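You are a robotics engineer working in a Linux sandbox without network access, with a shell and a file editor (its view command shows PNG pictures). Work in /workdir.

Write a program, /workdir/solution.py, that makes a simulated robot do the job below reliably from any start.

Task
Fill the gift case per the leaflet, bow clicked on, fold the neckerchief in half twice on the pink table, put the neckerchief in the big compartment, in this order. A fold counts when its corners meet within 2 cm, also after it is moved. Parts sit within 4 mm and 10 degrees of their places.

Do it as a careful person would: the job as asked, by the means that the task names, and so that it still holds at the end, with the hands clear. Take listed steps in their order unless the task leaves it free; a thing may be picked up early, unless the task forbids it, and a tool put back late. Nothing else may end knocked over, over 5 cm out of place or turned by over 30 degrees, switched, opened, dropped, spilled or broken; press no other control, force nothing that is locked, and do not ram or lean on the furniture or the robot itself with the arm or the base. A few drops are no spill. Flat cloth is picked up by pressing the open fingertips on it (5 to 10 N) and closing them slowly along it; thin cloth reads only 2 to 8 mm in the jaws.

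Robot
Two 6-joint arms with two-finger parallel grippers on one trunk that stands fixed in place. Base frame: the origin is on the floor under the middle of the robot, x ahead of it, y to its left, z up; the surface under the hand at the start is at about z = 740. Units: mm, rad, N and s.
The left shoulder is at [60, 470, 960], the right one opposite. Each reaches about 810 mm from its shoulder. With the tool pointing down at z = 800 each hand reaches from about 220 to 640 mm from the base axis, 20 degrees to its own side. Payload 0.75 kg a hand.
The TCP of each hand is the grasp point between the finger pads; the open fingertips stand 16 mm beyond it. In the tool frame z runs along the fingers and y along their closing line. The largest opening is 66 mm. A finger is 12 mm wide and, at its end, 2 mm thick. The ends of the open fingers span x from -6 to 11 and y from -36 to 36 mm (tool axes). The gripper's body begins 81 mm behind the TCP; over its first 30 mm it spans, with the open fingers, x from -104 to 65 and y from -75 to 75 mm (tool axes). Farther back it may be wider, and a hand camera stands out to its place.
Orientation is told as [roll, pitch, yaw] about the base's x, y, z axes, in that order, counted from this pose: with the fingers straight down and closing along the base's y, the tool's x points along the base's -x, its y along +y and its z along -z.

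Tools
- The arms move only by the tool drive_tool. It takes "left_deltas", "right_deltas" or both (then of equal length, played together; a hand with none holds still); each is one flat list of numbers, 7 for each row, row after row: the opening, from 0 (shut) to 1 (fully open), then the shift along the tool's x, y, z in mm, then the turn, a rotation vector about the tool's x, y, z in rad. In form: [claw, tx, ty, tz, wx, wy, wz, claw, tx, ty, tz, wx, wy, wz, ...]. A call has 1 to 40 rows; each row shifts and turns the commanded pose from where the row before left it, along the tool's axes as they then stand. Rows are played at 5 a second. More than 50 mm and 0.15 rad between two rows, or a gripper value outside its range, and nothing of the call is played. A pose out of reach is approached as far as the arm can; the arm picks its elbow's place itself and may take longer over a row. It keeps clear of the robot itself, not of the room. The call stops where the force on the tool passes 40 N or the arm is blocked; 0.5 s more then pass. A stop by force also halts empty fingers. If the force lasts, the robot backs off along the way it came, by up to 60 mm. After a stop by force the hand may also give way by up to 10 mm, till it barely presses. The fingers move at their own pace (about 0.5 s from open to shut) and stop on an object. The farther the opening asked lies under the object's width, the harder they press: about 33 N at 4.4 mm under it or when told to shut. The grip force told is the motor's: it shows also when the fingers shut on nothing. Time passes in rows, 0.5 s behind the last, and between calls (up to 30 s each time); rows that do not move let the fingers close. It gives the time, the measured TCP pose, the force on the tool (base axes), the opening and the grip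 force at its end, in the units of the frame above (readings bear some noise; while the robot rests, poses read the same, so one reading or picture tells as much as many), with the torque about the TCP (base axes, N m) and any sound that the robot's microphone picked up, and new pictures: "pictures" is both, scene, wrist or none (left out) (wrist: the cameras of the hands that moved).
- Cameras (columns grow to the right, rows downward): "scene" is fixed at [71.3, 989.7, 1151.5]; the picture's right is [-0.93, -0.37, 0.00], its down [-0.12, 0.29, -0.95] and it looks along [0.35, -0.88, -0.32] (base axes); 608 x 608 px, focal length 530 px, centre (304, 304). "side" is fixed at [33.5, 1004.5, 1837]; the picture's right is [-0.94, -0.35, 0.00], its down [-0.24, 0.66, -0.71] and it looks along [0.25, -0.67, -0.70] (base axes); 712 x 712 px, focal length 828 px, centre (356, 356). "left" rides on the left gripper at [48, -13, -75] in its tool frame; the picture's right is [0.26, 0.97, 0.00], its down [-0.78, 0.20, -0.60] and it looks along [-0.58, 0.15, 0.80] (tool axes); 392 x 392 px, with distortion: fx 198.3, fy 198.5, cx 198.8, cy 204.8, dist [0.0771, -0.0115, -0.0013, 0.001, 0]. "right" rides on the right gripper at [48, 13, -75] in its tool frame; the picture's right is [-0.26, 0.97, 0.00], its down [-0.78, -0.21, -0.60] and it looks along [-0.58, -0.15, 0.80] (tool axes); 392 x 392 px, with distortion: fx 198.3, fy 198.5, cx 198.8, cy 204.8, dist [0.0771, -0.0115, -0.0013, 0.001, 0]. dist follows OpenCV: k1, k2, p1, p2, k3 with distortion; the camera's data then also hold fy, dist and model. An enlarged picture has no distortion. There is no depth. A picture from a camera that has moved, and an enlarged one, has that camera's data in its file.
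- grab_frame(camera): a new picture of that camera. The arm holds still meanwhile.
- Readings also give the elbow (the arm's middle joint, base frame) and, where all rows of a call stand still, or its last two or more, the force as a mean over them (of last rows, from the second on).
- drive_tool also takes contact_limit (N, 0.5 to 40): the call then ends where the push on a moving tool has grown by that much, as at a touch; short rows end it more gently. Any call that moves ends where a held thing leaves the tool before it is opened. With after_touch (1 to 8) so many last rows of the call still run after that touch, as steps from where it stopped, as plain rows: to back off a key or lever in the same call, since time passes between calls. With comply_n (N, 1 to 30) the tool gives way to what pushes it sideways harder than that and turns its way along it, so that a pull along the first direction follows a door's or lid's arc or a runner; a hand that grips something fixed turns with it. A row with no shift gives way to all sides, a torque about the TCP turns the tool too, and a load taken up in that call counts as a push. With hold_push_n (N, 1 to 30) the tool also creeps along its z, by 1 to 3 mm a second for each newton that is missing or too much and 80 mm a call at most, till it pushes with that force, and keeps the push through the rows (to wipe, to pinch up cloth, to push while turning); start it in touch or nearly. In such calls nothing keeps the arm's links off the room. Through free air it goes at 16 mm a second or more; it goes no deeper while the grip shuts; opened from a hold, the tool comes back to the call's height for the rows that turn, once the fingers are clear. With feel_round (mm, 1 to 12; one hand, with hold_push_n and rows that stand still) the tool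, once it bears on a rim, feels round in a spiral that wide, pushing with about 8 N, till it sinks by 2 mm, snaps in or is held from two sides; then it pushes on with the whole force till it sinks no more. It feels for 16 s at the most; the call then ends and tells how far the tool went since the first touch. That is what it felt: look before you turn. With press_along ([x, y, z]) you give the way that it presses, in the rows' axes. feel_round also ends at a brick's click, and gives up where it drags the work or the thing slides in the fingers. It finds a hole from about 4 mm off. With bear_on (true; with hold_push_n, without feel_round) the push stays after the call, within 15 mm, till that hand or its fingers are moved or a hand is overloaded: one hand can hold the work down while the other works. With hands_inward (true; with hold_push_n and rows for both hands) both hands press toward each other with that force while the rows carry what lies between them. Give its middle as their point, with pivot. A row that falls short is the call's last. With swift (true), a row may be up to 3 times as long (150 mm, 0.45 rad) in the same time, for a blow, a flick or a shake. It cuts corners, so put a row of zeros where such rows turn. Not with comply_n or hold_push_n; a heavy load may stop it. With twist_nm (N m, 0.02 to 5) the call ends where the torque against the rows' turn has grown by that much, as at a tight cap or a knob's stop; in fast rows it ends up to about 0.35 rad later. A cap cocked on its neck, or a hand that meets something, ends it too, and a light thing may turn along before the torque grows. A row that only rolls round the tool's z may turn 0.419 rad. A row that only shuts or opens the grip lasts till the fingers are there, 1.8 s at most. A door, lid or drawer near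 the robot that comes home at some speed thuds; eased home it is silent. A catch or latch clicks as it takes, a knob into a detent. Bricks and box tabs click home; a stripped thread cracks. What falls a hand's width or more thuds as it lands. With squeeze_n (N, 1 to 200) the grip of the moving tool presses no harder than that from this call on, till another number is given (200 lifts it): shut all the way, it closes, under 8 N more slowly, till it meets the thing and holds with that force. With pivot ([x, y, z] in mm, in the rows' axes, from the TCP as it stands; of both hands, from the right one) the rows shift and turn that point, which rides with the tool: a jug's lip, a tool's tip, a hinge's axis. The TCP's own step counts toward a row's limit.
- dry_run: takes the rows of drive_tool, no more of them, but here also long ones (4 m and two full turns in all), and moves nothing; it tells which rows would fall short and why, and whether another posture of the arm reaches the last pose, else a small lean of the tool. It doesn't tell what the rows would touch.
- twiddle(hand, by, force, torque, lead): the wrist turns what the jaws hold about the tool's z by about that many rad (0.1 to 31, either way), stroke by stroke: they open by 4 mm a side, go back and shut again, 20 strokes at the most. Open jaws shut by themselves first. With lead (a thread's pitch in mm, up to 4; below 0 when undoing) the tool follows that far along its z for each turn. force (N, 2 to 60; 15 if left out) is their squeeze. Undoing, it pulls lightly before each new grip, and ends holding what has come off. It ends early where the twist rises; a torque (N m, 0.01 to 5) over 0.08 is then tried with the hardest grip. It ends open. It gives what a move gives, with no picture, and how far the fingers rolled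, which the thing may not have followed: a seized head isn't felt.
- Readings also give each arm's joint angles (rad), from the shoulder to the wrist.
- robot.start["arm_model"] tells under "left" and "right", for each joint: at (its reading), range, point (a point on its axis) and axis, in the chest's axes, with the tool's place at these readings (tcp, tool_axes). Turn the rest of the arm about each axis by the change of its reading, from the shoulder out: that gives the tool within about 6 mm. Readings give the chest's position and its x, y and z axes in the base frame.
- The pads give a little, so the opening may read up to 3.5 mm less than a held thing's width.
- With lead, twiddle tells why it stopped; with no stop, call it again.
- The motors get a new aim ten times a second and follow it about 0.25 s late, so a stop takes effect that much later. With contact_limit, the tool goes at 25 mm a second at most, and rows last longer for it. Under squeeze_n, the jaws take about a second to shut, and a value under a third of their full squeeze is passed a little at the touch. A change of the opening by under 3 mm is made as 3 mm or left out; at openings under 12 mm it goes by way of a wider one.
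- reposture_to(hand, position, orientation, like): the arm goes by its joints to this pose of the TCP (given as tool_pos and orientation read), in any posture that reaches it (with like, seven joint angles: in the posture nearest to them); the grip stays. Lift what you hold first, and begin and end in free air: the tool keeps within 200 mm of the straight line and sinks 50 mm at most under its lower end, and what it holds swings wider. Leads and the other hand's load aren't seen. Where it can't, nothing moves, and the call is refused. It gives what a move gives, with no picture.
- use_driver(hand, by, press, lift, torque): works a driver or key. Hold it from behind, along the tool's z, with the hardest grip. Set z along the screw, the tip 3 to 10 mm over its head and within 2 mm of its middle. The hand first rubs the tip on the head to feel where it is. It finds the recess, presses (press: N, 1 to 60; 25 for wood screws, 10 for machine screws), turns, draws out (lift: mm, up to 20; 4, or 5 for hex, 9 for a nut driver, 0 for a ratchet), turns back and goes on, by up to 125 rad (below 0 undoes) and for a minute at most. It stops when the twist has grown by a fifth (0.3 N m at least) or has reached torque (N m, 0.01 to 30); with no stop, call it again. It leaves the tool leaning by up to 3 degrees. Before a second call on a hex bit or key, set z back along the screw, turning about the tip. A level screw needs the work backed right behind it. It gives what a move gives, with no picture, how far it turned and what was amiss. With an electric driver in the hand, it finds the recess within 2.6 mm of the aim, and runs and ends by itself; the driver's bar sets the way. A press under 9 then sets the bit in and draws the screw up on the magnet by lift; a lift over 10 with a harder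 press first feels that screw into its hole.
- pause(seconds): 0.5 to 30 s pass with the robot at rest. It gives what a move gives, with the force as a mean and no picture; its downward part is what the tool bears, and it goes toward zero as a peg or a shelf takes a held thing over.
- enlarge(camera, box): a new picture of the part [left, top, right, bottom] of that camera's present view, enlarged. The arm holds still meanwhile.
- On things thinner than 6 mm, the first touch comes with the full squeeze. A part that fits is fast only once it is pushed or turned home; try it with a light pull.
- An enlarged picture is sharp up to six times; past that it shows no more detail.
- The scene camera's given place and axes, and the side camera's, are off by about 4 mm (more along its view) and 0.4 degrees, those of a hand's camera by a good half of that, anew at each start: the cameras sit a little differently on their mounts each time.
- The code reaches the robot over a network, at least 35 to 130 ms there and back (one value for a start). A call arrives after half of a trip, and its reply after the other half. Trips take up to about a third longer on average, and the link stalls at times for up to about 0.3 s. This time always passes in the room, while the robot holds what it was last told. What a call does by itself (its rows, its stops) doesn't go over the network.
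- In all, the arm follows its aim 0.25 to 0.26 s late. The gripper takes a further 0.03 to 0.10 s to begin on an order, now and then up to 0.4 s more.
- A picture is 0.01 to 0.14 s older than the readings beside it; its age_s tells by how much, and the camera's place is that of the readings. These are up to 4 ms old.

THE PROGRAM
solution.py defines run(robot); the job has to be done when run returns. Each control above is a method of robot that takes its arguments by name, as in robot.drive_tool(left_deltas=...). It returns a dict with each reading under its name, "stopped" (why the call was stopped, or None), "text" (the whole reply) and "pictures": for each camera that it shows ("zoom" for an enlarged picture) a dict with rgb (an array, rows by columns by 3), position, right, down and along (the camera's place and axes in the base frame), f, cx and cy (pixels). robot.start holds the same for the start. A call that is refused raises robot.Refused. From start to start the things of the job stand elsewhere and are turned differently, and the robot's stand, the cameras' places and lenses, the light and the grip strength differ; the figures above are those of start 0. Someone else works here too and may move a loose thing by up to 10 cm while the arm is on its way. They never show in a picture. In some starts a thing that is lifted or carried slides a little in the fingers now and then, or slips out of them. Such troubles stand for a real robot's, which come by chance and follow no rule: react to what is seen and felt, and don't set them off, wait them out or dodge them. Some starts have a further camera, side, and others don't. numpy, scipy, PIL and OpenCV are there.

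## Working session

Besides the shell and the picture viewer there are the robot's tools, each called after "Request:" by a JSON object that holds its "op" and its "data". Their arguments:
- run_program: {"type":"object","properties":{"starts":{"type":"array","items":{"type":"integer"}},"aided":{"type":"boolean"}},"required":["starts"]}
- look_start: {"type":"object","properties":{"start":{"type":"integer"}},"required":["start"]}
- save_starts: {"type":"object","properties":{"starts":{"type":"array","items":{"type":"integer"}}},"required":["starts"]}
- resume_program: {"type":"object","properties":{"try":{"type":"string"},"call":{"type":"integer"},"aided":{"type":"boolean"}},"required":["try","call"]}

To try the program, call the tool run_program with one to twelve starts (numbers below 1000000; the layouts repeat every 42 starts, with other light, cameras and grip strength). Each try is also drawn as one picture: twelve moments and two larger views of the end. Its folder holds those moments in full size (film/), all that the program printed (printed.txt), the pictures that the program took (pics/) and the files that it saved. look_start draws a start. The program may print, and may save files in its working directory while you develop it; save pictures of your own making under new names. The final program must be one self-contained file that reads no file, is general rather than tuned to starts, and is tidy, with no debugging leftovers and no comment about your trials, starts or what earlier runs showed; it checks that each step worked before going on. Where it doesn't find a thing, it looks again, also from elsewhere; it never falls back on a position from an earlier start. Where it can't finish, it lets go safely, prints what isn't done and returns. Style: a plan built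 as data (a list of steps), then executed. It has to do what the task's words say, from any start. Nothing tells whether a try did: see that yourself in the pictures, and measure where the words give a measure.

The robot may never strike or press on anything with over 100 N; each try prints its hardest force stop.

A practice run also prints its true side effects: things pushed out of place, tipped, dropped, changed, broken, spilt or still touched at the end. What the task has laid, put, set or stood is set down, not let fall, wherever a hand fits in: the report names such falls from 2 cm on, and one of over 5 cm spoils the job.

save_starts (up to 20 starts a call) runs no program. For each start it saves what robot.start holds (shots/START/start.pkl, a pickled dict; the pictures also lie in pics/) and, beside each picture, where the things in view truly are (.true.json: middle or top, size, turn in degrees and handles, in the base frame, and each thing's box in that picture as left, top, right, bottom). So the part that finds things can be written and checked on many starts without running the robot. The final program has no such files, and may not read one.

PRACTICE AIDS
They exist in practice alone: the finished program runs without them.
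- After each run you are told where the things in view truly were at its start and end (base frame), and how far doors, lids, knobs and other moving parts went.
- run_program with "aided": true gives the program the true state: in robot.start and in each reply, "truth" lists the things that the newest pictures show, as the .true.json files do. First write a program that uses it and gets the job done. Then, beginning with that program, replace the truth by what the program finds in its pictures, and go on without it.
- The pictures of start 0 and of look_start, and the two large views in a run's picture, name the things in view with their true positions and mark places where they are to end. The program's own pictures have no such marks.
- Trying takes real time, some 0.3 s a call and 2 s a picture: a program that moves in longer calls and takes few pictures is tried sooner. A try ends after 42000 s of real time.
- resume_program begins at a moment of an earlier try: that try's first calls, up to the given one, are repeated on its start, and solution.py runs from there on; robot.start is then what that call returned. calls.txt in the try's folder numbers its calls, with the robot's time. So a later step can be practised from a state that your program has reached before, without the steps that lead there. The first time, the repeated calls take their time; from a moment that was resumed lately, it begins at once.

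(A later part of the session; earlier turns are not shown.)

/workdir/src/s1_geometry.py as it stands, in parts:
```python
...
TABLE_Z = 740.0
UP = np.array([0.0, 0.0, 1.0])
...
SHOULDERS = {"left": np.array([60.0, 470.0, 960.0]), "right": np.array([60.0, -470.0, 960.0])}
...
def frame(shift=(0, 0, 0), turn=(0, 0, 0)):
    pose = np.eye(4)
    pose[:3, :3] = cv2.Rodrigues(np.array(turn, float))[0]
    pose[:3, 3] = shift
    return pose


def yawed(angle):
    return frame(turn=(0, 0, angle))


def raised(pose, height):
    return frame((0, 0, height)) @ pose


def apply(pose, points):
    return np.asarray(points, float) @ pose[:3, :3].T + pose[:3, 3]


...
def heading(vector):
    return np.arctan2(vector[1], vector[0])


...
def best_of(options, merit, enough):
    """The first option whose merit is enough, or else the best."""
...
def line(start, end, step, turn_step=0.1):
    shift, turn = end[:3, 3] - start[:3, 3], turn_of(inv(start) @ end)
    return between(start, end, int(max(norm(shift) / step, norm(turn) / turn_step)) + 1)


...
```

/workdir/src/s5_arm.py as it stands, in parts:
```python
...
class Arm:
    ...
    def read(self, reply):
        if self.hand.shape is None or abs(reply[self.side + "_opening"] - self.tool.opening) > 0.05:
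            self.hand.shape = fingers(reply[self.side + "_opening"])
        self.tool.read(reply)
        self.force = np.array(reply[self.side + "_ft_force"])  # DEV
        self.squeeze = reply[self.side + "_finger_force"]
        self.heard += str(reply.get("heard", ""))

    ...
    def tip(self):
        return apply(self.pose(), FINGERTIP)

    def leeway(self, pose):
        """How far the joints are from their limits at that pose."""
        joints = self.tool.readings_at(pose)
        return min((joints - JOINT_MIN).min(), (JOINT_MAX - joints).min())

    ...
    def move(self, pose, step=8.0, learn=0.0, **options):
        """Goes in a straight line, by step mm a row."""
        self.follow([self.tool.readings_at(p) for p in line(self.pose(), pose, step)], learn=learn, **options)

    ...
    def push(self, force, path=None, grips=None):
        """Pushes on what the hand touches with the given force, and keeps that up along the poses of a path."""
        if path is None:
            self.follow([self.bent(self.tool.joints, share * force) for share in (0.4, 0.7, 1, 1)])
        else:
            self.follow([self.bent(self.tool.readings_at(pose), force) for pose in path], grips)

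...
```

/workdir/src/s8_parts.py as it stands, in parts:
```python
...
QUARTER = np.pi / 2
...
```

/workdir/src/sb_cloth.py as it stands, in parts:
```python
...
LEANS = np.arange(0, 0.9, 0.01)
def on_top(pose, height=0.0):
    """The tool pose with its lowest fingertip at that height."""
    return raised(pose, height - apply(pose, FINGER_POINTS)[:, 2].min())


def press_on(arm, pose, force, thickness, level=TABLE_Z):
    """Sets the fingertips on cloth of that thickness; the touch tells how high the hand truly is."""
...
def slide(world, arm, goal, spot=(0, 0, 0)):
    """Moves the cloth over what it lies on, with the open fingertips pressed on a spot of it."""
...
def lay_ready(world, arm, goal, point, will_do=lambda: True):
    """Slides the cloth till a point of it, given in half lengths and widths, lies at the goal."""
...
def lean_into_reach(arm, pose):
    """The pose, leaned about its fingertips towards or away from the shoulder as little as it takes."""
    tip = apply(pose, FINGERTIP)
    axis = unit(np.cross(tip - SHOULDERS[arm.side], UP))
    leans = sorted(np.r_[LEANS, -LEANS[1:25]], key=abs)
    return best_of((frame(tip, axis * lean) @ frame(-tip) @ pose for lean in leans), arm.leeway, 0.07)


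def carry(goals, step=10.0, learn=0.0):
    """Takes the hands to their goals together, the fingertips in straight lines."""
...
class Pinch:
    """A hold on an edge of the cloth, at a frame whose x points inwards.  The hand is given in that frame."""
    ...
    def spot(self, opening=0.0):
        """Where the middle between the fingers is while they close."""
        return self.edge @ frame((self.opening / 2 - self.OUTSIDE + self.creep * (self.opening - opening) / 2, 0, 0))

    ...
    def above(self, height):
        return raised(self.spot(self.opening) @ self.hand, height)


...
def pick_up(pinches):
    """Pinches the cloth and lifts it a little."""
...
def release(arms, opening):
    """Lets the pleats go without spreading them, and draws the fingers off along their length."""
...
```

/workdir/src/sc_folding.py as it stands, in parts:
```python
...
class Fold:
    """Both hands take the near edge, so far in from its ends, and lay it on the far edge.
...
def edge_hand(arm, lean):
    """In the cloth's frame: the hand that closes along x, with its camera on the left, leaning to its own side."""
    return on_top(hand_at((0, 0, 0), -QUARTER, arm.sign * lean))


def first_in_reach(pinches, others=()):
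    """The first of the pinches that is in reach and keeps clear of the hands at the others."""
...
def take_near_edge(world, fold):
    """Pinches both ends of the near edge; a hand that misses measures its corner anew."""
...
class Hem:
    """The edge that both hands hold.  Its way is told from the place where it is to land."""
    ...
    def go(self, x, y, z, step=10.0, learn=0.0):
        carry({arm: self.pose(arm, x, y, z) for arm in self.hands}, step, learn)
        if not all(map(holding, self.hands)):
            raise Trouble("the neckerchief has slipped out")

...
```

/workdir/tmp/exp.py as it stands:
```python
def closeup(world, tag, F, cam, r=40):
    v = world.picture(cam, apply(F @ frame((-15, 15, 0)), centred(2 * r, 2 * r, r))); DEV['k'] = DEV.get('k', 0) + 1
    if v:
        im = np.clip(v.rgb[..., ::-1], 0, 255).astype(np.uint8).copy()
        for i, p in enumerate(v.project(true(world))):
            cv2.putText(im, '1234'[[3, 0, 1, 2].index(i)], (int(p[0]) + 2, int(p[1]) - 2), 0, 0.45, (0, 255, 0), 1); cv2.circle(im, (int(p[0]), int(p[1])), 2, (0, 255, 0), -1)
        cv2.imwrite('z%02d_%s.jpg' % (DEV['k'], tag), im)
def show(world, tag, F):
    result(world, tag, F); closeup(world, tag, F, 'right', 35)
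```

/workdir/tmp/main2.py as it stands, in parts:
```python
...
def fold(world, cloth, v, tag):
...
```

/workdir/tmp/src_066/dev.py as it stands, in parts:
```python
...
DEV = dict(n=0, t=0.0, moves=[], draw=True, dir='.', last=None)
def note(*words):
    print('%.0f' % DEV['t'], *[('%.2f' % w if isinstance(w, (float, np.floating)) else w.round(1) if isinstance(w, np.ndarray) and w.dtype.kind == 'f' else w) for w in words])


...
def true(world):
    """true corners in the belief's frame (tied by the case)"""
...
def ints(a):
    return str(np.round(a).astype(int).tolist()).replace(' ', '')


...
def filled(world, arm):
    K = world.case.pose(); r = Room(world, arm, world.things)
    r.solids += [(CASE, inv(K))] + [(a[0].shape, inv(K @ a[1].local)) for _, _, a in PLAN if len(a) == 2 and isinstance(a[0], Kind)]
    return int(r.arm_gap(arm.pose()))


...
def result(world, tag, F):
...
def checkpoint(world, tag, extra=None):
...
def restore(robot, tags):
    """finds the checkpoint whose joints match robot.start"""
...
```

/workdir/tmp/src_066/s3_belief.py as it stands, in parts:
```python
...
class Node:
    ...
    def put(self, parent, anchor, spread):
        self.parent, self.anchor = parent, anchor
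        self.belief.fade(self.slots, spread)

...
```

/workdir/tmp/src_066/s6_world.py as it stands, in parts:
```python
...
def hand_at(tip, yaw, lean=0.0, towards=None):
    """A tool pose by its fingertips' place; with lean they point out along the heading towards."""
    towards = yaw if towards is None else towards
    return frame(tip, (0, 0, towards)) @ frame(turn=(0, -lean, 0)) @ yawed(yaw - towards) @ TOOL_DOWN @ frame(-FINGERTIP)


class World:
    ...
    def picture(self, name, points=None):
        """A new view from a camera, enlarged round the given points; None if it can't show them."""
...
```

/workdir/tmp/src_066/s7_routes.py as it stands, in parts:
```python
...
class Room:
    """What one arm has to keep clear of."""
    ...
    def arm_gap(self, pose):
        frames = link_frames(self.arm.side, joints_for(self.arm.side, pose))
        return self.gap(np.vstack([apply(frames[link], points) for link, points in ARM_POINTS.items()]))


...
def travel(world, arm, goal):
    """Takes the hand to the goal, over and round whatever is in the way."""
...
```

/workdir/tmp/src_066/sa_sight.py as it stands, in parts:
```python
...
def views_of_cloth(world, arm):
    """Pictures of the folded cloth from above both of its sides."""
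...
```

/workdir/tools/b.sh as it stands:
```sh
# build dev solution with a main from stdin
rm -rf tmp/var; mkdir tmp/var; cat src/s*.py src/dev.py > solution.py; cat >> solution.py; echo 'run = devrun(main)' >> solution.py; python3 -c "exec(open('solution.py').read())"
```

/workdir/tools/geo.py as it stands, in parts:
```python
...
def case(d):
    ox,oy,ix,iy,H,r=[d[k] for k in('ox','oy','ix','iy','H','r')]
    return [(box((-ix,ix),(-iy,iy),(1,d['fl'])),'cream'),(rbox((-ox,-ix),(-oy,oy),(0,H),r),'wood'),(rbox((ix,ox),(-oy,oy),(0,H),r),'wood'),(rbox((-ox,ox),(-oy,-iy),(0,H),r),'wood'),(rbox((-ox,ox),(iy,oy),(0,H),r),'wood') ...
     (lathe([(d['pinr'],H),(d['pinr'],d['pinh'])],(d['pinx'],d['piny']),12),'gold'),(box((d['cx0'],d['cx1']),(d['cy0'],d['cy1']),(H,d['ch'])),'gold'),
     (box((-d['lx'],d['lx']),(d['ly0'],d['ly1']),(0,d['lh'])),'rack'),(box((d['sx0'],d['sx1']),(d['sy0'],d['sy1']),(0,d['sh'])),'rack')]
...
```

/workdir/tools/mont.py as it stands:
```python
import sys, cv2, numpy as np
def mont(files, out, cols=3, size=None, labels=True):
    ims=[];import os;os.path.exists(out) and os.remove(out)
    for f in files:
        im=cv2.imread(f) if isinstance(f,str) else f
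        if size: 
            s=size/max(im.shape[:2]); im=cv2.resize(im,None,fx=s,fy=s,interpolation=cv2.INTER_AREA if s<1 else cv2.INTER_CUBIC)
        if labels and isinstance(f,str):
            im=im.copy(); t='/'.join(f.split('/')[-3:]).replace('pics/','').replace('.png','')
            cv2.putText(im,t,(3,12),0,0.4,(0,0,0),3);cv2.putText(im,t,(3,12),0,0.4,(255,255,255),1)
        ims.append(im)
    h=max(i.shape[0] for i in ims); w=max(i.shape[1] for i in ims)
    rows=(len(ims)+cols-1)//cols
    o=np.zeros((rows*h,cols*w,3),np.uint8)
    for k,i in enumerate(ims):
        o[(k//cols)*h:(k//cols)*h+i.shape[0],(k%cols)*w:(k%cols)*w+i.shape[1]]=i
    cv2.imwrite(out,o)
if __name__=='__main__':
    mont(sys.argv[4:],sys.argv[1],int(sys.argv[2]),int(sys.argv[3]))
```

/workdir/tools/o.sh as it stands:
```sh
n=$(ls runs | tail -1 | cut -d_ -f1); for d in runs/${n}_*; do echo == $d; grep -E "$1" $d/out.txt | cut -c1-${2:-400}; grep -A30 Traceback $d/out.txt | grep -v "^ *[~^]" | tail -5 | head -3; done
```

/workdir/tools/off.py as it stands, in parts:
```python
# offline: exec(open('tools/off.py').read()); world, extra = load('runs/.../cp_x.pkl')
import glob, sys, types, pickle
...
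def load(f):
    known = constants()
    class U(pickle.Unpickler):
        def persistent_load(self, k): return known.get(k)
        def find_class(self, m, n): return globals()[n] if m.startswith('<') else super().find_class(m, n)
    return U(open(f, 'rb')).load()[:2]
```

```bash
cd /workdir && cat > tmp/two.py <<'EOF'
def hold_down(world, arm, spot):
    arm.grip = 0
    pose = best_of((spot @ on_top(hand_at((0, 0, 0), -QUARTER, lean, heading(apply(inv(spot), SHOULDERS[arm.side])) + np.pi)) for lean in LEANS), arm.leeway, 0.1)
    note('HOLD', pose[:3, 2], arm.leeway(pose))
    travel(world, arm, lean_into_reach(arm, raised(pose, 40)))
    press_on(arm, pose, 8, 2, spot[2, 3])
    note('GAP', filled(world, arm))
def stroke(world, arm, start, end, force=2):
    room = Room(world, arm, [world.cloth]); arm.grip = 0
    hand = best_of((edge_hand(arm, lean) for lean in LEANS[::5]), lambda hand: min(room.arm_gap(raised(p @ hand, h)) for p in (start, end) for h in (0, 30)), 14)
    note('LEAN', hand[:3, 2], room.arm_gap(start @ hand))
    arm.move(raised(start @ hand, 30), step=12)
    press_on(arm, start @ hand, force, 2, start[2, 3])
    arm.push(-force * UP, line(start @ hand, end @ hand, 4))
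    note('F', arm.force)
    arm.move(raised(arm.pose(), 40))
def main(robot):
    DEV.update(draw=False, shots=False)
    world, hem = restore(robot, TAG)
    right, left = world.arms['right'], world.arms['left']
    x, y = -32, -10
    hem.go(x, y, 2.5 + 1.2 * hem.fold.layers)
    release(hem.hands, 7)
    F = hem.place @ frame((0, -hem.half - hem.fold.insets["right"], 0))
    result(world, 'REL', F)
    world.cloth.layers *= 2
    world.cloth.put(None, hem.place @ frame((-80, 0, 0)), np.zeros(6))
    look = F @ hand_at((10, -15, 70), -QUARTER)
    travel(world, right, look)
    closeup(world, 'REL', F, 'right', 35)
    hold_down(world, left, F @ frame((-125, 40, 0)))
    for y0, y1 in STROKES:
        stroke(world, right, F @ frame((-55, y0, 0)), F @ frame((20, y1, 0)))
        right.grip = 66; right.move(look, step=12)
        show(world, 'S%d_' % y1, F)
    carry({left: raised(left.pose(), 40)})
    result(world, 'END', F)
TAG = '070_start17/cp_over2'
STROKES = ((24, 6), (14, -12))
EOF
cat tmp/exp.py tmp/two.py | sh tools/b.sh
```

```text
(no output)
```

Request:
{"op": "resume_program", "data": {"try": "070_start17", "call": 169, "aided": true}}

```text
start 17: the program ran to its end; ended at 336 s after 38 calls; force stops 0; side effects: none; picture: runs/072_start17/film.png
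truly, at the start (base frame, mm): long divider middle [415.0, 202.0, 765.0], turned 0.0 degrees; short divider middle [285.0, 333.0, 765.0], turned -90.0 degrees; short divider middle [285.0, 297.0, 765.0], turned -90.0 degrees; short divider middle [285.0, 261.0, 765.0], turned -90.0 degrees; greeting card middle [285.0, 369.0, 767.0], turned 0.0 degrees; soap box middle [437.0, 489.0, 779.0], turned 96.0 degrees; rose water bottle middle [450.0, 307.0, 785.0], turned -84.0 degrees; amber oil bottle middle [458.0, 409.0, 785.0], turned 64.0 degrees; incense box middle [650.0, 324.0, 779.0], turned 66.0 degrees; red bow middle [556.0, 283.0, 752.0], turned -3.0 degrees; neckerchief middle [465.0, -291.0, 740.0], its own corners [[280.0, -138.0, 740.0], [313.0, -476.0, 740.0], [651.0, -443.0, 740.0], [618.0, -106.0, 743.0]], 100% lying open; pink table top [580.0, -70.0, 740.0], turned -90.0 degrees; big compartment top [447.0, 45.0, 746.0], turned -90.0 degrees; gift case middle [415.0, 45.0, 765.0], turned -90.0 degrees; gift case leaflet middle [695.0, -72.0, 873.0], turned -89.0 degrees
truly, at the end (base frame, mm): long divider middle [415.0, 202.0, 765.0], turned 0.0 degrees; short divider middle [285.0, 333.0, 765.0], turned -90.0 degrees; short divider middle [285.0, 297.0, 765.0], turned -90.0 degrees; short divider middle [285.0, 261.0, 765.0], turned -90.0 degrees; greeting card middle [285.0, 369.0, 767.0], turned 0.0 degrees; soap box middle [437.0, 489.0, 779.0], turned 96.0 degrees; rose water bottle middle [450.0, 307.0, 785.0], turned -84.0 degrees; amber oil bottle middle [458.0, 409.0, 785.0], turned 64.0 degrees; incense box middle [650.0, 324.0, 779.0], turned 66.0 degrees; red bow middle [556.0, 283.0, 752.0], turned -3.0 degrees; neckerchief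 middle [372.0, -219.0, 743.0], its own corners [[449.0, -261.0, 751.0], [423.0, -254.0, 753.0], [431.0, -264.0, 742.0], [440.0, -271.0, 740.0]], 17% lying open; pink table top [580.0, -70.0, 740.0], turned -90.0 degrees; big compartment top [426.0, 67.0, 746.0], turned -90.0 degrees; gift case middle [394.0, 67.0, 765.0], turned -90.0 degrees; gift case leaflet middle [695.0, -72.0, 873.0], turned -89.0 degrees
```

```bash
cd /workdir && sh tools/o.sh ' gap|TROUBLE|STOP|touch|HOLD|LEAN|GAP| F ' 120; python3 tools/mont.py tmp/m.png 3 420 runs/072_start17/z*.jpg
```

```text
== runs/072_start17
290 REL2 gap 25 xy 23 [[1,8,10],[-13,2,14],[-14,-9,2]] [-6,-1] 17 0.24
293 HOLD [ 0.2 -0.7 -0.6] 0.05
304 touch left [1.  0.3 0.5] [-3.  -1.3  5.1] [ 1.1 -2.6  8.1]
304 GAP 10
304 LEAN [-0.   0.2 -1. ] 15.85
311 touch right [1.1 0.7 2. ] [-6.1  7.1 -5.9] [-1.  -1.   5.3]
315 F [-10.9   1.7  13. ]
319 S6_4 gap 20 xy 18 [[6,9,10],[-7,7,14],[-4,-6,3]] [22,3] 20 0.18
319 LEAN [-0.   0.1 -1. ] 14.15
326 touch right [0.5 0.3 1.6] [-2.7  2.2 -1.7] [ 0.8 -0.6  4.8]
331 F [-9.   2.4 12. ]
334 S-12_4 gap 27 xy 27 [[8,11,11],[-18,15,13],[-12,9,2]] [32,5] 32 0.17
336 END4 gap 27 xy 27 [[8,11,11],[-18,15,13],[-10,6,2]] [24,3] 25 0.17
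```

View /workdir/tmp/m.png

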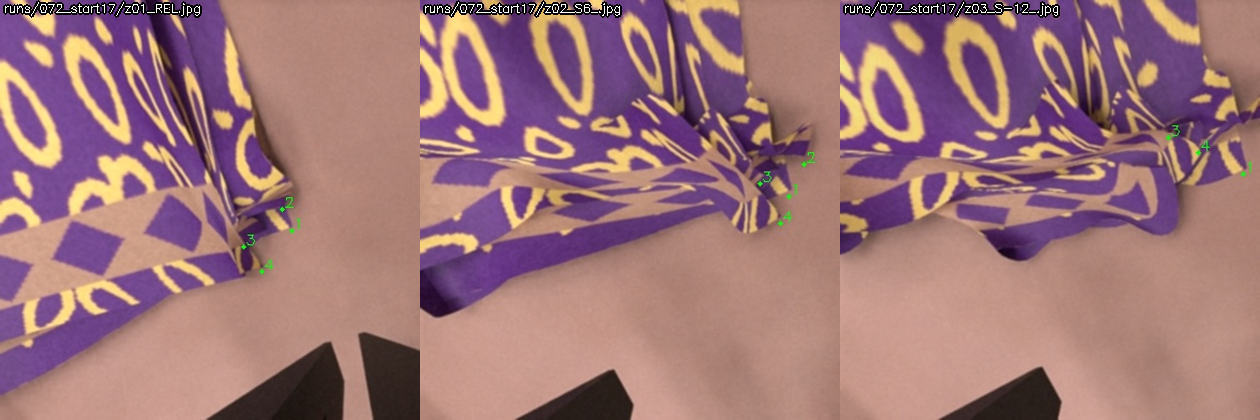

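```bash
cd /workdir && last=""; for d in runs/0[2-6]*; do n=${d:5:3}; [ "$n" = "$last" ] && continue; last=$n; k=$(ls -d runs/${n}_* | wc -l); m=$(awk '/^def main/{f=1} f' $d/solution.py | grep -iE "inset|variant|opening" | tr -s ' ' | tr '\n' ';' | cut -c1-170); p=$(grep -oE "Fold\(2[^]]*\)\)|INSETS? *= *.*" $d/solution.py | head -1 | cut -c1-70); [ -n "$m$p" ] && echo "$n x$k $p | $m"; done | tail -32
```

```text
038 x4  |  v = variant(); world, cloth, L, R = setup(robot);
039 x2  |  v = variant(); world, cloth, M, L, R = quick(robot); t = top(world); note('TEST', n, tag, t, R.tool.opening, R.force.round(), apply(inv(E), R.tip()), apply(inv(B) @ M, D
040 x2  |  v = variant(); world, cloth, L, R = setup(robot);
041 x2  |  v = variant(); world, cloth, M, L, R = quick(robot); B = cloth.pose();
042 x4  |  v = variant(); world, cloth, L, R = setup(robot); inset, op = [(21, 40), (42, 40), (32, 40), (21, 50)][v]; fold(world, '1', inset, op); fold(world, '2', inset, op);
043 x4  |  v = variant(); world, cloth, L, R = setup(robot); mode = ['push', 'pin', 'air', 'pin'][v];
044 x4  |  v = variant(); world, cloth, L, R = setup(robot); mode = ['push', 'pin', 'air', 'pin'][v];
045 x4  |  v = variant(); world, cloth, L, R = setup(robot); inset, op = [(21, 40), (26, 46), (21, 52), (30, 40)][v]; note('PARAM', inset, op); fold(world, '2', inset, op);
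046 x4  |  v = variant(); world, cloth, L, R = setup(robot); i1, o1, inset, op = P = [(21, 40, 21, 44), (10, 40, 21, 44), (10, 50, 17, 44), (21, 32, 17, 44)][v]; note('PARAM', P); 
047 x4  |  v = variant(); world, cloth, L, R = setup(robot); p1, p2 = P = [((12, 32, 0), (15, 32, 0)), ((12, 26, 0), (15, 26, 0)), ((12, 32, 1), (15, 32, 1)), ((12, 24, 1), (15, 24
048 x6  |  v = variant(); world, cloth, L, R = setup(robot); p1, p2, op = P = [((12, 36, 1), (16, 36, 1), 38), ((12, 42, 1), (16, 42, 1), 44), ((12, 50, 1), (16, 50, 1), 52)][v % 3
049 x6  |  v = variant(); world, cloth, L, R = setup(robot); p1, p2, op = P = [((17, 34, 1), (19, 38, 1), 38), ((17, 34, 0.5), (19, 38, 0.5), 38)][v % 2]; note('PARAM', P);
050 x6  |  v = variant(); world, cloth, L, R = setup(robot); p1, p2, op = (17, 34, 0.5), (19, 38, 0.5), 38; P = DEV['shut'] = [{'1': (3.2,), '2': (4.2,)}, {'1': (2.2,), '2': (3,)},
051 x6  |  v = variant(); world, cloth, L, R = setup(robot); p1, p2, op = (17, 34, 0.5), (19, 38, 0.5), 38; P = DEV['release'] = [(-5, 1, 7, 0), (-9, 1, 12, 4)][v % 2]; note('PARAM
052 x6 Fold(2, 38, {"left": 21, "right": 24}),)) | 
053 x2 Fold(2, 38, {"left": 21, "right": 24}),)) | 
054 x1 Fold(2, 38, {"left": 21, "right": 24}),)) |  k = variant(); F = hem.place @ frame((0, -hem.half - hem.fold.insets["right"], 0));
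055 x4 Fold(2, 38, {"left": 21, "right": 24}),)) | 
056 x1 Fold(2, 38, {"left": 21, "right": 24}),)) |  k = variant(); F = hem.place @ frame((0, -hem.half - hem.fold.insets["right"], 0));
057 x1 Fold(2, 38, {"left": 21, "right": 24}),)) | 
058 x6 Fold(2, 38, {"left": 21, "right": 24}, (-9, -12)),)) |  if variant() % 2:; PLAN[14][2][0].insets['right'] = 36;
059 x6 Fold(2, 38, {"left": 21, "right": 24}, (9, -8)),)) |  k = variant(); PLAN[14][2][0].opening = 44;
060 x6 Fold(2, 38, {"left": 21, "right": 24}, (9, -8)),)) |  k = variant(); PLAN[14][2][0].opening = 44;
061 x1 Fold(2, 38, {"left": 21, "right": 24}, (-9, -12)),)) |  F = hem.place @ frame((0, -hem.half - hem.fold.insets["right"], 0));
062 x6  |  k = variant();
063 x6 Fold(2, 38, {"left": 21, "right": 24}, (-30, -11)),)) | 
064 x6 Fold(2, 38, {"left": 21, "right": 24}, (-26, -10)),)) | 
065 x1 Fold(2, 38, {"left": 21, "right": 24}, (-26, -10)),)) | 
066 x6 Fold(2, 38, {"left": 21, "right": 24}, (-28, -10)),)) | 
067 x1 Fold(2, 38, {"left": 21, "right": 24}, (-28, -10)),)) | 
068 x6 Fold(2, 38, {"left": 21, "right": 24}, (-28, -10)),)) | 
069 x6 Fold(2, 38, {"left": 21, "right": 24}, (-28, -10)),)) |  DEV.update(draw=False, checkpoints=True, shots=False, v=variant());
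```

```bash
cd /workdir && cat > tmp/mid.py <<'EOF'
def snap(world, tag):
    m = true(world); pts = np.r_[m + 60, m - 60, [a.tip() + d for a in world.arms.values() for d in (40, -40) if a.tip()[1] < 100 and a.tip()[2] < 960]]
    for cam in world.fixed_cameras:
        v = world.picture(cam, pts); DEV['k'] = DEV.get('k', 0) + 1
        cv2.imwrite('z%02d_%s.jpg' % (DEV['k'], tag), np.clip(v.rgb[..., ::-1], 0, 255).astype(np.uint8))
def main(robot):
    DEV.update(draw=False, shots=False, checkpoints=True)
    world, _ = restore(robot, TAG)
    R, L, cloth = world.arms['right'], world.arms['left'], world.cloth
    lay_ready(world, R, frame((272, world.case.pose()[1, 3] - 290, TABLE_Z), (0, 0, QUARTER + 0.05)), (0, 1))
    C = cloth.pose(); c = apply(inv(C), true(world)); note('CORNERS', ints(c), cloth.shape.high)
    C = C @ frame((c[:, 0].mean(), 0, 0)); h = cloth.shape.high[1]
    pl = first_in_reach(Pinch(L, C @ frame((0, h, 0), (0, 0, -QUARTER)), edge_hand(L, lean), 34, 2) for lean in LEANS)
    pr = first_in_reach((Pinch(R, C @ frame((0, -h, 0), (0, 0, QUARTER)), yawed(np.pi) @ edge_hand(R, lean), 38, 2) for lean in LEANS), [pl])
    note('LEANS', pl.hand[:3, 2], pr.hand[:3, 2])
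    for p in (pr, pl):
        p.arm.grip = p.opening
        travel(world, p.arm, lean_into_reach(p.arm, p.above(50)))
    pick_up([pr, pl])
    checkpoint(world, 'held', (pl, pr, C))
    rest(world, pl, pr, C)
def rest(world, pl, pr, C):
    R, L, cloth = world.arms['right'], world.arms['left'], world.cloth
    def go(x, z, step=10):
        carry({p.arm: frame(C[:3, 0] * x + UP * z) @ p.spot() @ p.hand for p in (pl, pr)}, step)
        note('GO', x, z, [p.arm.tool.opening for p in (pl, pr)], ints(apply(inv(C), true(world))))
    go(0, 100); snap(world, 'half')
    go(0, 190); snap(world, 'up')
    go(15, 160); go(50, 135, 6); go(110, 70, 6); snap(world, 'down')
    go(160, 20, 6); go(160, 4, 6)
    release([L, R], 12)
    cloth.layers = 4
    result(world, 'REL', C)
    cloth.put(None, C @ frame((85, 0, 0)), np.zeros(6))
    for v in views_of_cloth(world, R):
        DEV['k'] += 1; cv2.imwrite('z%02d_end.jpg' % DEV['k'], np.clip(v.rgb[..., ::-1], 0, 255).astype(np.uint8))
TAG = '070_start12/cp_fold1'
EOF
cat tmp/exp.py tmp/mid.py | sh tools/b.sh; grep -H "CHECKPOINT fold1" runs/0{66,70}*/out.txt; for d in runs/066_start31 runs/070_*; do ls $d/pics | grep -c side; done | tr '\n' ' '
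```

```text
runs/066_start18/out.txt:168 CHECKPOINT fold1 105
runs/066_start25/out.txt:177 CHECKPOINT fold1 106
runs/066_start31/out.txt:175 CHECKPOINT fold1 106
runs/066_start9/out.txt:175 CHECKPOINT fold1 106
runs/070_start12/out.txt:170 CHECKPOINT fold1 102
runs/070_start14/out.txt:172 CHECKPOINT fold1 101
runs/070_start17/out.txt:179 CHECKPOINT fold1 111
runs/070_start2/out.txt:167 CHECKPOINT fold1 100
runs/070_start6/out.txt:186 CHECKPOINT fold1 103
runs/070_start8/out.txt:170 CHECKPOINT fold1 102
64 52 52 60 52 56 56 
```

Request:
{"op": "resume_program", "data": {"try": "070_start12", "call": 102, "aided": true}}

```text
start 12: the program ran to its end; ended at 193 s after 14 calls; force stops 0; side effects: none; picture: runs/073_start12/film.png
truly, at the start (base frame, mm): long divider middle [415.0, 202.0, 765.0], turned 0.0 degrees; short divider middle [285.0, 333.0, 765.0], turned -90.0 degrees; short divider middle [285.0, 297.0, 765.0], turned -90.0 degrees; short divider middle [285.0, 261.0, 765.0], turned -90.0 degrees; greeting card middle [285.0, 369.0, 767.0], turned 0.0 degrees; soap box middle [592.0, 340.0, 779.0], turned 129.0 degrees; rose water bottle middle [537.0, 272.0, 785.0], turned -84.0 degrees; amber oil bottle middle [710.0, 227.0, 785.0], turned 23.0 degrees; incense box middle [259.0, 215.0, 779.0], turned 64.0 degrees; red bow middle [439.0, 466.0, 752.0], turned 81.0 degrees; neckerchief middle [463.0, -318.0, 740.0], its own corners [[312.0, -131.0, 740.0], [276.0, -469.0, 740.0], [614.0, -505.0, 740.0], [650.0, -167.0, 740.0]], 100% lying open; pink table top [580.0, -70.0, 740.0], turned -90.0 degrees; big compartment top [447.0, 45.0, 746.0], turned -90.0 degrees; gift case middle [415.0, 45.0, 765.0], turned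 -90.0 degrees
truly, at the end (base frame, mm): long divider middle [415.0, 202.0, 765.0], turned 0.0 degrees; short divider middle [285.0, 333.0, 765.0], turned -90.0 degrees; short divider middle [285.0, 297.0, 765.0], turned -90.0 degrees; short divider middle [285.0, 261.0, 765.0], turned -90.0 degrees; greeting card middle [285.0, 369.0, 767.0], turned 0.0 degrees; soap box middle [592.0, 340.0, 779.0], turned 129.0 degrees; rose water bottle middle [537.0, 272.0, 785.0], turned -84.0 degrees; amber oil bottle middle [710.0, 227.0, 785.0], turned 23.0 degrees; incense box middle [250.0, 224.0, 779.0], turned 64.0 degrees; red bow middle [439.0, 466.0, 752.0], turned 81.0 degrees; neckerchief middle [361.0, -219.0, 741.0], its own corners [[425.0, -50.0, 746.0], [442.0, -378.0, 748.0], [441.0, -382.0, 740.0], [415.0, -44.0, 740.0]], 49% lying open; pink table top [580.0, -70.0, 740.0], turned -90.0 degrees; big compartment top [426.0, 67.0, 746.0], turned -90.0 degrees; gift case middle [395.0, 67.0, 765.0], turned -90.0 degrees; gift case leaflet middle [818.0, -54.0, 873.0], turned -86.0 degrees
```

```bash
cd /workdir && sh tools/o.sh ' gap|TROUBLE|STOP|touch|CORNERS|LEAN|GO|TEST|STAGE|CHECK' 140; python3 tools/mont.py tmp/m.png 4 380 runs/073_start12/z*.jpg
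```

```text
== runs/073_start12
175 STAGE [-52.8 -61.1] 8.04
183 touch right [1.  1.3 1.5] [ 4.4 -3.3  0. ] [ 0.3 -1.5  6.7]
  File "solution.py", line 1571, in edge_of
    raise Trouble("an edge of the neckerchief is hidden")
<run_path>.Trouble: an edge of the neckerchief is hidden
[ WARN:0@0.006] global loadsave.cpp:275 findDecoder imread_('runs/073_start12/z*.jpg'): can't open/read file: check file path/integrity
Traceback (most recent call last):
  File "/workdir/tools/mont.py", line 19, in <module>
    mont(sys.argv[4:],sys.argv[1],int(sys.argv[2]),int(sys.argv[3]))
    ~~~~^^^^^^^^^^^^^^^^^^^^^^^^^^^^^^^^^^^^^^^^^^^^^^^^^^^^^^^^^^^^
  File "/workdir/tools/mont.py", line 7, in mont
    s=size/max(im.shape[:2]); im=cv2.resize(im,None,fx=s,fy=s,interpolation=cv2.INTER_AREA if s<1 else cv2.INTER_CUBIC)
               ^^^^^^^^
AttributeError: 'NoneType' object has no attribute 'shape'
```

View /workdir/tmp/m.png

```text
The path /workdir/tmp/m.png does not exist. Please provide a valid path.
```

```bash
cd /workdir && python3 - <<'EOF'
s=open('tmp/mid.py').read()
s=s.replace("lay_ready(world, R, frame((272, world.case.pose()[1, 3] - 290, TABLE_Z), (0, 0, QUARTER + 0.05)), (0, 1))","slide(world, R, frame((272, world.case.pose()[1, 3] - 290, TABLE_Z), (0, 0, QUARTER + 0.05)) @ frame((0, -cloth.shape.high[1], 0)))")
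s=s.replace("C = C @ frame((c[:, 0].mean(), 0, 0));","C = C @ frame((c[2:, 0].mean(), c[2:, 1].mean() + cloth.shape.high[1] - 3, 0), (0, 0, heading(c[3] - c[2])));")
open('tmp/mid.py','w').write(s)
EOF
cat tmp/exp.py tmp/mid.py | sh tools/b.sh
```

```text
(no output)
```

Request:
{"op": "resume_program", "data": {"try": "070_start12", "call": 102, "aided": true}}

```text
start 12: the program ran to its end; ended at 185 s after 9 calls; force stops 0; side effects: none; picture: runs/074_start12/film.png
truly, at the start (base frame, mm): long divider middle [415.0, 202.0, 765.0], turned 0.0 degrees; short divider middle [285.0, 333.0, 765.0], turned -90.0 degrees; short divider middle [285.0, 297.0, 765.0], turned -90.0 degrees; short divider middle [285.0, 261.0, 765.0], turned -90.0 degrees; greeting card middle [285.0, 369.0, 767.0], turned 0.0 degrees; soap box middle [592.0, 340.0, 779.0], turned 129.0 degrees; rose water bottle middle [537.0, 272.0, 785.0], turned -84.0 degrees; amber oil bottle middle [710.0, 227.0, 785.0], turned 23.0 degrees; incense box middle [259.0, 215.0, 779.0], turned 64.0 degrees; red bow middle [439.0, 466.0, 752.0], turned 81.0 degrees; neckerchief middle [463.0, -318.0, 740.0], its own corners [[312.0, -131.0, 740.0], [276.0, -469.0, 740.0], [614.0, -505.0, 740.0], [650.0, -167.0, 740.0]], 100% lying open; pink table top [580.0, -70.0, 740.0], turned -90.0 degrees; big compartment top [447.0, 45.0, 746.0], turned -90.0 degrees; gift case middle [415.0, 45.0, 765.0], turned -90.0 degrees
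truly, at the end (base frame, mm): long divider middle [415.0, 202.0, 765.0], turned 0.0 degrees; short divider middle [285.0, 333.0, 765.0], turned -90.0 degrees; short divider middle [285.0, 297.0, 765.0], turned -90.0 degrees; short divider middle [285.0, 261.0, 765.0], turned -90.0 degrees; greeting card middle [285.0, 369.0, 767.0], turned 0.0 degrees; soap box middle [592.0, 340.0, 779.0], turned 129.0 degrees; rose water bottle middle [537.0, 272.0, 785.0], turned -84.0 degrees; amber oil bottle middle [710.0, 227.0, 785.0], turned 23.0 degrees; incense box middle [250.0, 224.0, 779.0], turned 64.0 degrees; red bow middle [439.0, 466.0, 752.0], turned 81.0 degrees; neckerchief middle [363.0, -218.0, 741.0], its own corners [[422.0, -47.0, 746.0], [449.0, -375.0, 748.0], [448.0, -380.0, 740.0], [412.0, -42.0, 740.0]], 49% lying open; pink table top [580.0, -70.0, 740.0], turned -90.0 degrees; big compartment top [426.0, 67.0, 746.0], turned -90.0 degrees; gift case middle [395.0, 67.0, 765.0], turned -90.0 degrees
```

```bash
cd /workdir && sh tools/o.sh ' gap|TROUBLE|STOP|touch|CORNERS|LEAN|GO|TEST|STAGE|CHECK' 140; python3 tools/mont.py tmp/m.png 4 380 runs/074_start12/z*.jpg
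```

```text
== runs/074_start12
179 touch right [1.5 0.3 1.5] [ 2.8 -7.4 -2.6] [-0.1 -0.7  9.1]
185 CORNERS [[167,-81,6],[-162,-91,8],[-167,-90,0],[172,-71,0]] [166.4  74.5   1.1]
    pl = first_in_reach(Pinch(L, C @ frame((0, h, 0), (0, 0, -QUARTER)), edge_hand(L, lean), 34, 2) for lean in LEANS)
  File "solution.py", line 1851, in first_in_reach
    raise Trouble("the neckerchief is out of reach")
<run_path>.Trouble: the neckerchief is out of reach
[ WARN:0@0.006] global loadsave.cpp:275 findDecoder imread_('runs/074_start12/z*.jpg'): can't open/read file: check file path/integrity
Traceback (most recent call last):
  File "/workdir/tools/mont.py", line 19, in <module>
    mont(sys.argv[4:],sys.argv[1],int(sys.argv[2]),int(sys.argv[3]))
    ~~~~^^^^^^^^^^^^^^^^^^^^^^^^^^^^^^^^^^^^^^^^^^^^^^^^^^^^^^^^^^^^
  File "/workdir/tools/mont.py", line 7, in mont
    s=size/max(im.shape[:2]); im=cv2.resize(im,None,fx=s,fy=s,interpolation=cv2.INTER_AREA if s<1 else cv2.INTER_CUBIC)
               ^^^^^^^^
AttributeError: 'NoneType' object has no attribute 'shape'
```

View /workdir/tmp/m.png

```text
The path /workdir/tmp/m.png does not exist. Please provide a valid path.
```

```bash
cd /workdir && cat tools/off.py; cat > tmp/t.py <<'EOF'
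exec(open('tools/off.py').read())
world,_,_=load('070_start12/cp_fold1')
L=world.arms['left']
for p in ((283,-211),(260,-211),(283,-190)):
    E=frame((*p,740),(0,0,0.1))
    print(p,[(l,round(L.leeway(Pinch(L,E,edge_hand(L,l),34,2).above(30)),2),round(L.leeway(Pinch(L,E,edge_hand(L,l),34,2).stroke(0)),2)) for l in (0.5,0.6,0.7,0.8,0.9)])
print(world.cloth.pose())
EOF
python3 tmp/t.py
```

```text
# offline: exec(open('tools/off.py').read()); world, extra = load('runs/.../cp_x.pkl')
import glob, sys, types, pickle
src = ''.join(open(f).read() for f in sorted(glob.glob('src/s*.py')) + ['src/dev.py'])
exec(src)
def load(f):
    known = constants()
    class U(pickle.Unpickler):
        def persistent_load(self, k): return known.get(k)
        def find_class(self, m, n): return globals()[n] if m.startswith('<') else super().find_class(m, n)
    return U(open(f, 'rb')).load()[:2]Traceback (most recent call last):
  File "/workdir/tmp/t.py", line 2, in <module>
    world,_,_=load('070_start12/cp_fold1')
              ~~~~^^^^^^^^^^^^^^^^^^^^^^^^
  File "<string>", line 10, in load
FileNotFoundError: [Errno 2] No such file or directory: '070_start12/cp_fold1'
```

```bash
cd /workdir && sed -i "s#world,_,_=load('070_start12/cp_fold1')#world,_=load('runs/070_start12/cp_fold1.pkl')#; s/round(\(L.leeway([^,]*,E,edge_hand(L,l),34,2)[^,]*\),2)/'%.2f'%\1/g" tmp/t.py; python3 tmp/t.py
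```

```text
(283, -211) [(0.5, '-0.25', '-0.25'), (0.6, '-0.25', '-0.11'), (0.7, '0.03', '0.01'), (0.8, '0.10', '0.06'), (0.9, '0.13', '0.08')]
(260, -211) [(0.5, '-0.25', '-0.25'), (0.6, '-0.02', '-0.03'), (0.7, '0.09', '0.06'), (0.8, '0.14', '0.10'), (0.9, '0.17', '0.04')]
(283, -190) [(0.5, '-0.25', '-0.06'), (0.6, '0.07', '0.06'), (0.7, '0.14', '0.11'), (0.8, '0.18', '0.14'), (0.9, '0.20', '0.05')]
[[  -0.19   -0.98    0.    408.12]
 [   0.98   -0.19    0.   -261.73]
 [   0.      0.      1.    740.  ]
 [   0.      0.      0.      1.  ]]
```

```bash
cd /workdir && sed -i 's/frame((272, world.case.pose()\[1, 3\] - 290/frame((248, world.case.pose()[1, 3] - 286/' tmp/mid.py; cat tmp/exp.py tmp/mid.py | sh tools/b.sh
```

```text
(no output)
```

Request:
{"op": "resume_program", "data": {"try": "070_start12", "call": 102, "aided": true}}

```text
start 12: the program ran to its end; ended at 185 s after 8 calls; force stops 0; side effects: none; picture: runs/075_start12/film.png
truly, at the start (base frame, mm): long divider middle [415.0, 202.0, 765.0], turned 0.0 degrees; short divider middle [285.0, 333.0, 765.0], turned -90.0 degrees; short divider middle [285.0, 297.0, 765.0], turned -90.0 degrees; short divider middle [285.0, 261.0, 765.0], turned -90.0 degrees; greeting card middle [285.0, 369.0, 767.0], turned 0.0 degrees; soap box middle [592.0, 340.0, 779.0], turned 129.0 degrees; rose water bottle middle [537.0, 272.0, 785.0], turned -84.0 degrees; amber oil bottle middle [710.0, 227.0, 785.0], turned 23.0 degrees; incense box middle [259.0, 215.0, 779.0], turned 64.0 degrees; red bow middle [439.0, 466.0, 752.0], turned 81.0 degrees; neckerchief middle [463.0, -318.0, 740.0], its own corners [[312.0, -131.0, 740.0], [276.0, -469.0, 740.0], [614.0, -505.0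, 740.0], [650.0, -167.0, 740.0]], 100% lying open; pink table top [580.0, -70.0, 740.0], turned -90.0 degrees; big compartment top [447.0, 45.0, 746.0], turned -90.0 degrees; gift case middle [415.0, 45.0, 765.0], turned -90.0 degrees
truly, at the end (base frame, mm): long divider middle [415.0, 202.0, 765.0], turned 0.0 degrees; short divider middle [285.0, 333.0, 765.0], turned -90.0 degrees; short divider middle [285.0, 297.0, 765.0], turned -90.0 degrees; short divider middle [285.0, 261.0, 765.0], turned -90.0 degrees; greeting card middle [285.0, 369.0, 767.0], turned 0.0 degrees; soap box middle [592.0, 340.0, 779.0], turned 129.0 degrees; rose water bottle middle [537.0, 272.0, 785.0], turned -84.0 degrees; amber oil bottle middle [710.0, 227.0, 785.0], turned 23.0 degrees; incense box middle [250.0, 224.0, 779.0], turned 64.0 degrees; red bow middle [439.0, 466.0, 752.0], turned 81.0 degrees; neckerchief middle [338.0, -220.0, 741.0], its own corners [[420.0, -59.0, 745.0], [400.0, -387.0, 748.0], [399.0, -391.0, 740.0], [410.0, -53.0, 740.0]], 49% lying open; pink table top [580.0, -70.0, 740.0], turned -90.0 degrees; big compartment top [426.0, 67.0, 746.0], turned -90.0 degrees; gift case middle [395.0, 67.0, 765.0], turned -90.0 degrees
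```

```bash
cd /workdir && sh tools/o.sh ' gap|TROUBLE|STOP|touch|CORNERS|LEAN|GO|TEST|STAGE|CHECK' 140; python3 tools/mont.py tmp/m.png 4 380 runs/075_start12/z*.jpg 2>&1 | tail -1
```

```text
== runs/075_start12
179 touch right [0.2 0.4 1.4] [-0.6 -1.6 -0.6] [-1.  -0.6  5.5]
185 CORNERS [[150,-102,5],[-177,-65,8],[-181,-64,0],[156,-93,0]] [166.4  74.5   1.1]
    pl = first_in_reach(Pinch(L, C @ frame((0, h, 0), (0, 0, -QUARTER)), edge_hand(L, lean), 34, 2) for lean in LEANS)
  File "solution.py", line 1851, in first_in_reach
    raise Trouble("the neckerchief is out of reach")
<run_path>.Trouble: the neckerchief is out of reach
AttributeError: 'NoneType' object has no attribute 'shape'
```

```bash
cd /workdir && python3 - <<'EOF'
s=open('tmp/mid.py').read()
open('tmp/exp.py','a').write(s[:s.index('def main')].replace('for cam in world.fixed_cameras:','for cam in world.fixed_cameras[:1]:'))
EOF
cat > tmp/hang.py <<'EOF'
def main(robot):
    DEV.update(draw=False, shots=False, checkpoints=True)
    world, hem = restore(robot, TAG)
    right, left, cloth = world.arms['right'], world.arms['left'], world.cloth
    hem.go(-32, -10, 2.5 + 1.2 * hem.fold.layers)
    release(hem.hands, 7)
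    F = hem.place @ frame((0, -hem.half - hem.fold.insets["right"], 0))
    result(world, 'REL', F)
    world.cloth.layers *= 2
    world.cloth.put(None, hem.place @ frame((-80, 0, 0)), np.zeros(6))
    fold = Fold(3, 38, {"left": 21, "right": 24}, (0, 0))
    lay_ready(world, right, frame((280, -145, TABLE_Z), (0, 0, 0.1)), (-1, 1))
    result(world, 'READY', cloth.pose())
    hem = Hem(world, fold, take_near_edge(world, fold))
    checkpoint(world, 'held', hem)
    rest(world, hem)
def rest(world, hem):
    right, left, cloth = world.arms['right'], world.arms['left'], world.cloth
    for x, z in ((20, 60), (90, 140), (170, 190), (150, 140), (100, 90), (40, 35), (0, 12), (0, 3)):
        hem.go(x, 0, z, 8)
        result(world, 'AT%d_' % z, hem.place)
        if z in (190, 90): snap(world, 'z%d' % z)
    release(hem.hands, 12)
    result(world, 'END', hem.place)
    c = true(world); F = frame(c[3], (0, 0, heading(hem.place[:, 0])))
    right.grip = 66
    travel(world, right, F @ hand_at((-10, 5, 70), -QUARTER)); closeup(world, 'END', F, 'right', 35)
    cloth.put(None, hem.place @ frame((70, 0, 0)), np.zeros(6))
    for v in views_of_cloth(world, right):
        DEV['k'] += 1; cv2.imwrite('z%02d_end.jpg' % DEV['k'], np.clip(v.rgb[..., ::-1], 0, 255).astype(np.uint8)); break
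TAG = '070_start17/cp_over2'
EOF
cat tmp/exp.py tmp/hang.py | sh tools/b.sh
```

```text
(no output)
```

Request:
{"op": "resume_program", "data": {"try": "070_start17", "call": 169, "aided": true}}

```text
start 17: the program ran to its end; ended at 402 s after 70 calls; force stops 0; side effects: none; picture: runs/076_start17/film.png
truly, at the start (base frame, mm): long divider middle [415.0, 202.0, 765.0], turned 0.0 degrees; short divider middle [285.0, 333.0, 765.0], turned -90.0 degrees; short divider middle [285.0, 297.0, 765.0], turned -90.0 degrees; short divider middle [285.0, 261.0, 765.0], turned -90.0 degrees; greeting card middle [285.0, 369.0, 767.0], turned 0.0 degrees; soap box middle [437.0, 489.0, 779.0], turned 96.0 degrees; rose water bottle middle [450.0, 307.0, 785.0], turned -84.0 degrees; amber oil bottle middle [458.0, 409.0, 785.0], turned 64.0 degrees; incense box middle [650.0, 324.0, 779.0], turned 66.0 degrees; red bow middle [556.0, 283.0, 752.0], turned -3.0 degrees; neckerchief middle [465.0, -291.0, 740.0], its own corners [[280.0, -138.0, 740.0], [313.0, -476.0, 740.0], [651.0, -443.0, 740.0], [618.0, -106.0, 743.0]], 100% lying open; pink table top [580.0, -70.0, 740.0], turned -90.0 degrees; big compartment top [447.0, 45.0, 746.0], turned -90.0 degrees; gift case middle [415.0, 45.0, 765.0], turned -90.0 degrees; gift case leaflet middle [695.0, -72.0, 873.0], turned -89.0 degrees
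truly, at the end (base frame, mm): long divider middle [415.0, 202.0, 765.0], turned 0.0 degrees; short divider middle [285.0, 333.0, 765.0], turned -90.0 degrees; short divider middle [285.0, 297.0, 765.0], turned -90.0 degrees; short divider middle [285.0, 261.0, 765.0], turned -90.0 degrees; greeting card middle [285.0, 369.0, 767.0], turned 0.0 degrees; soap box middle [437.0, 489.0, 779.0], turned 96.0 degrees; rose water bottle middle [450.0, 307.0, 785.0], turned -84.0 degrees; amber oil bottle middle [458.0, 409.0, 785.0], turned 64.0 degrees; incense box middle [650.0, 324.0, 779.0], turned 66.0 degrees; red bow middle [556.0, 283.0, 752.0], turned -3.0 degrees; neckerchief middle [352.0, -214.0, 744.0], its own corners [[424.0, -265.0, 742.0], [414.0, -255.0, 753.0], [417.0, -276.0, 744.0], [419.0, -270.0, 740.0]], 18% lying open; pink table top [580.0, -70.0, 740.0], turned -90.0 degrees; big compartment top [426.0, 67.0, 746.0], turned -90.0 degrees; gift case middle [394.0, 67.0, 765.0], turned -90.0 degrees; gift case leaflet middle [695.0, -72.0, 873.0], turned -89.0 degrees
```

```bash
cd /workdir && sh tools/o.sh ' gap|TROUBLE|STOP|TEST|STAGE|CHECK' 140; python3 tools/mont.py tmp/m.png 4 380 runs/076_*/z*.jpg 2>&1 | tail -1
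```

```text
== runs/076_start17
290 REL2 gap 25 xy 23 [[1,8,10],[-13,2,14],[-14,-9,2]] [-6,-1] 17 0.24
307 STAGE [-28.3  20.7] 1.67
323 STAGE [-2.1  4. ] -0.81
323 READY4 gap 25 xy 25 [[3,8,12],[-12,5,14],[-18,-7,7]] [64,-80] 17 0.24
355 TEST ['r', 'l'] [2.1, 2.4]
355 CHECKPOINT held 39
358 AT60_4 gap 22 xy 21 [[3,13,10],[-8,8,14],[-7,-5,4]] [90,-70] 79 0.13
362 AT140_4 gap 27 xy 21 [[11,12,1],[17,11,10],[21,-3,17]] [83,-69] 154 0.05
365 AT190_4 gap 45 xy 38 [[13,8,2],[18,7,13],[38,-2,24]] [161,-58] 207 0.06
368 AT140_4 gap 46 xy 41 [[15,8,1],[21,8,11],[41,-2,21]] [135,-61] 157 0.06
370 AT90_4 gap 27 xy 27 [[12,4,1],[22,15,4],[25,-1,0]] [111,-65] 106 0.08
374 AT35_4 gap 29 xy 27 [[12,6,0],[18,17,7],[27,2,10]] [111,-66] 59 0.14
376 AT12_4 gap 22 xy 20 [[4,5,2],[-3,15,13],[-2,-5,3]] [105,-65] 32 0.17
377 AT3_4 gap 22 xy 20 [[4,5,2],[-5,15,13],[-3,-5,4]] [107,-64] 20 0.17
387 END4 gap 23 xy 21 [[5,5,2],[-4,15,13],[-2,-6,4]] [106,-65] 19 0.18
```

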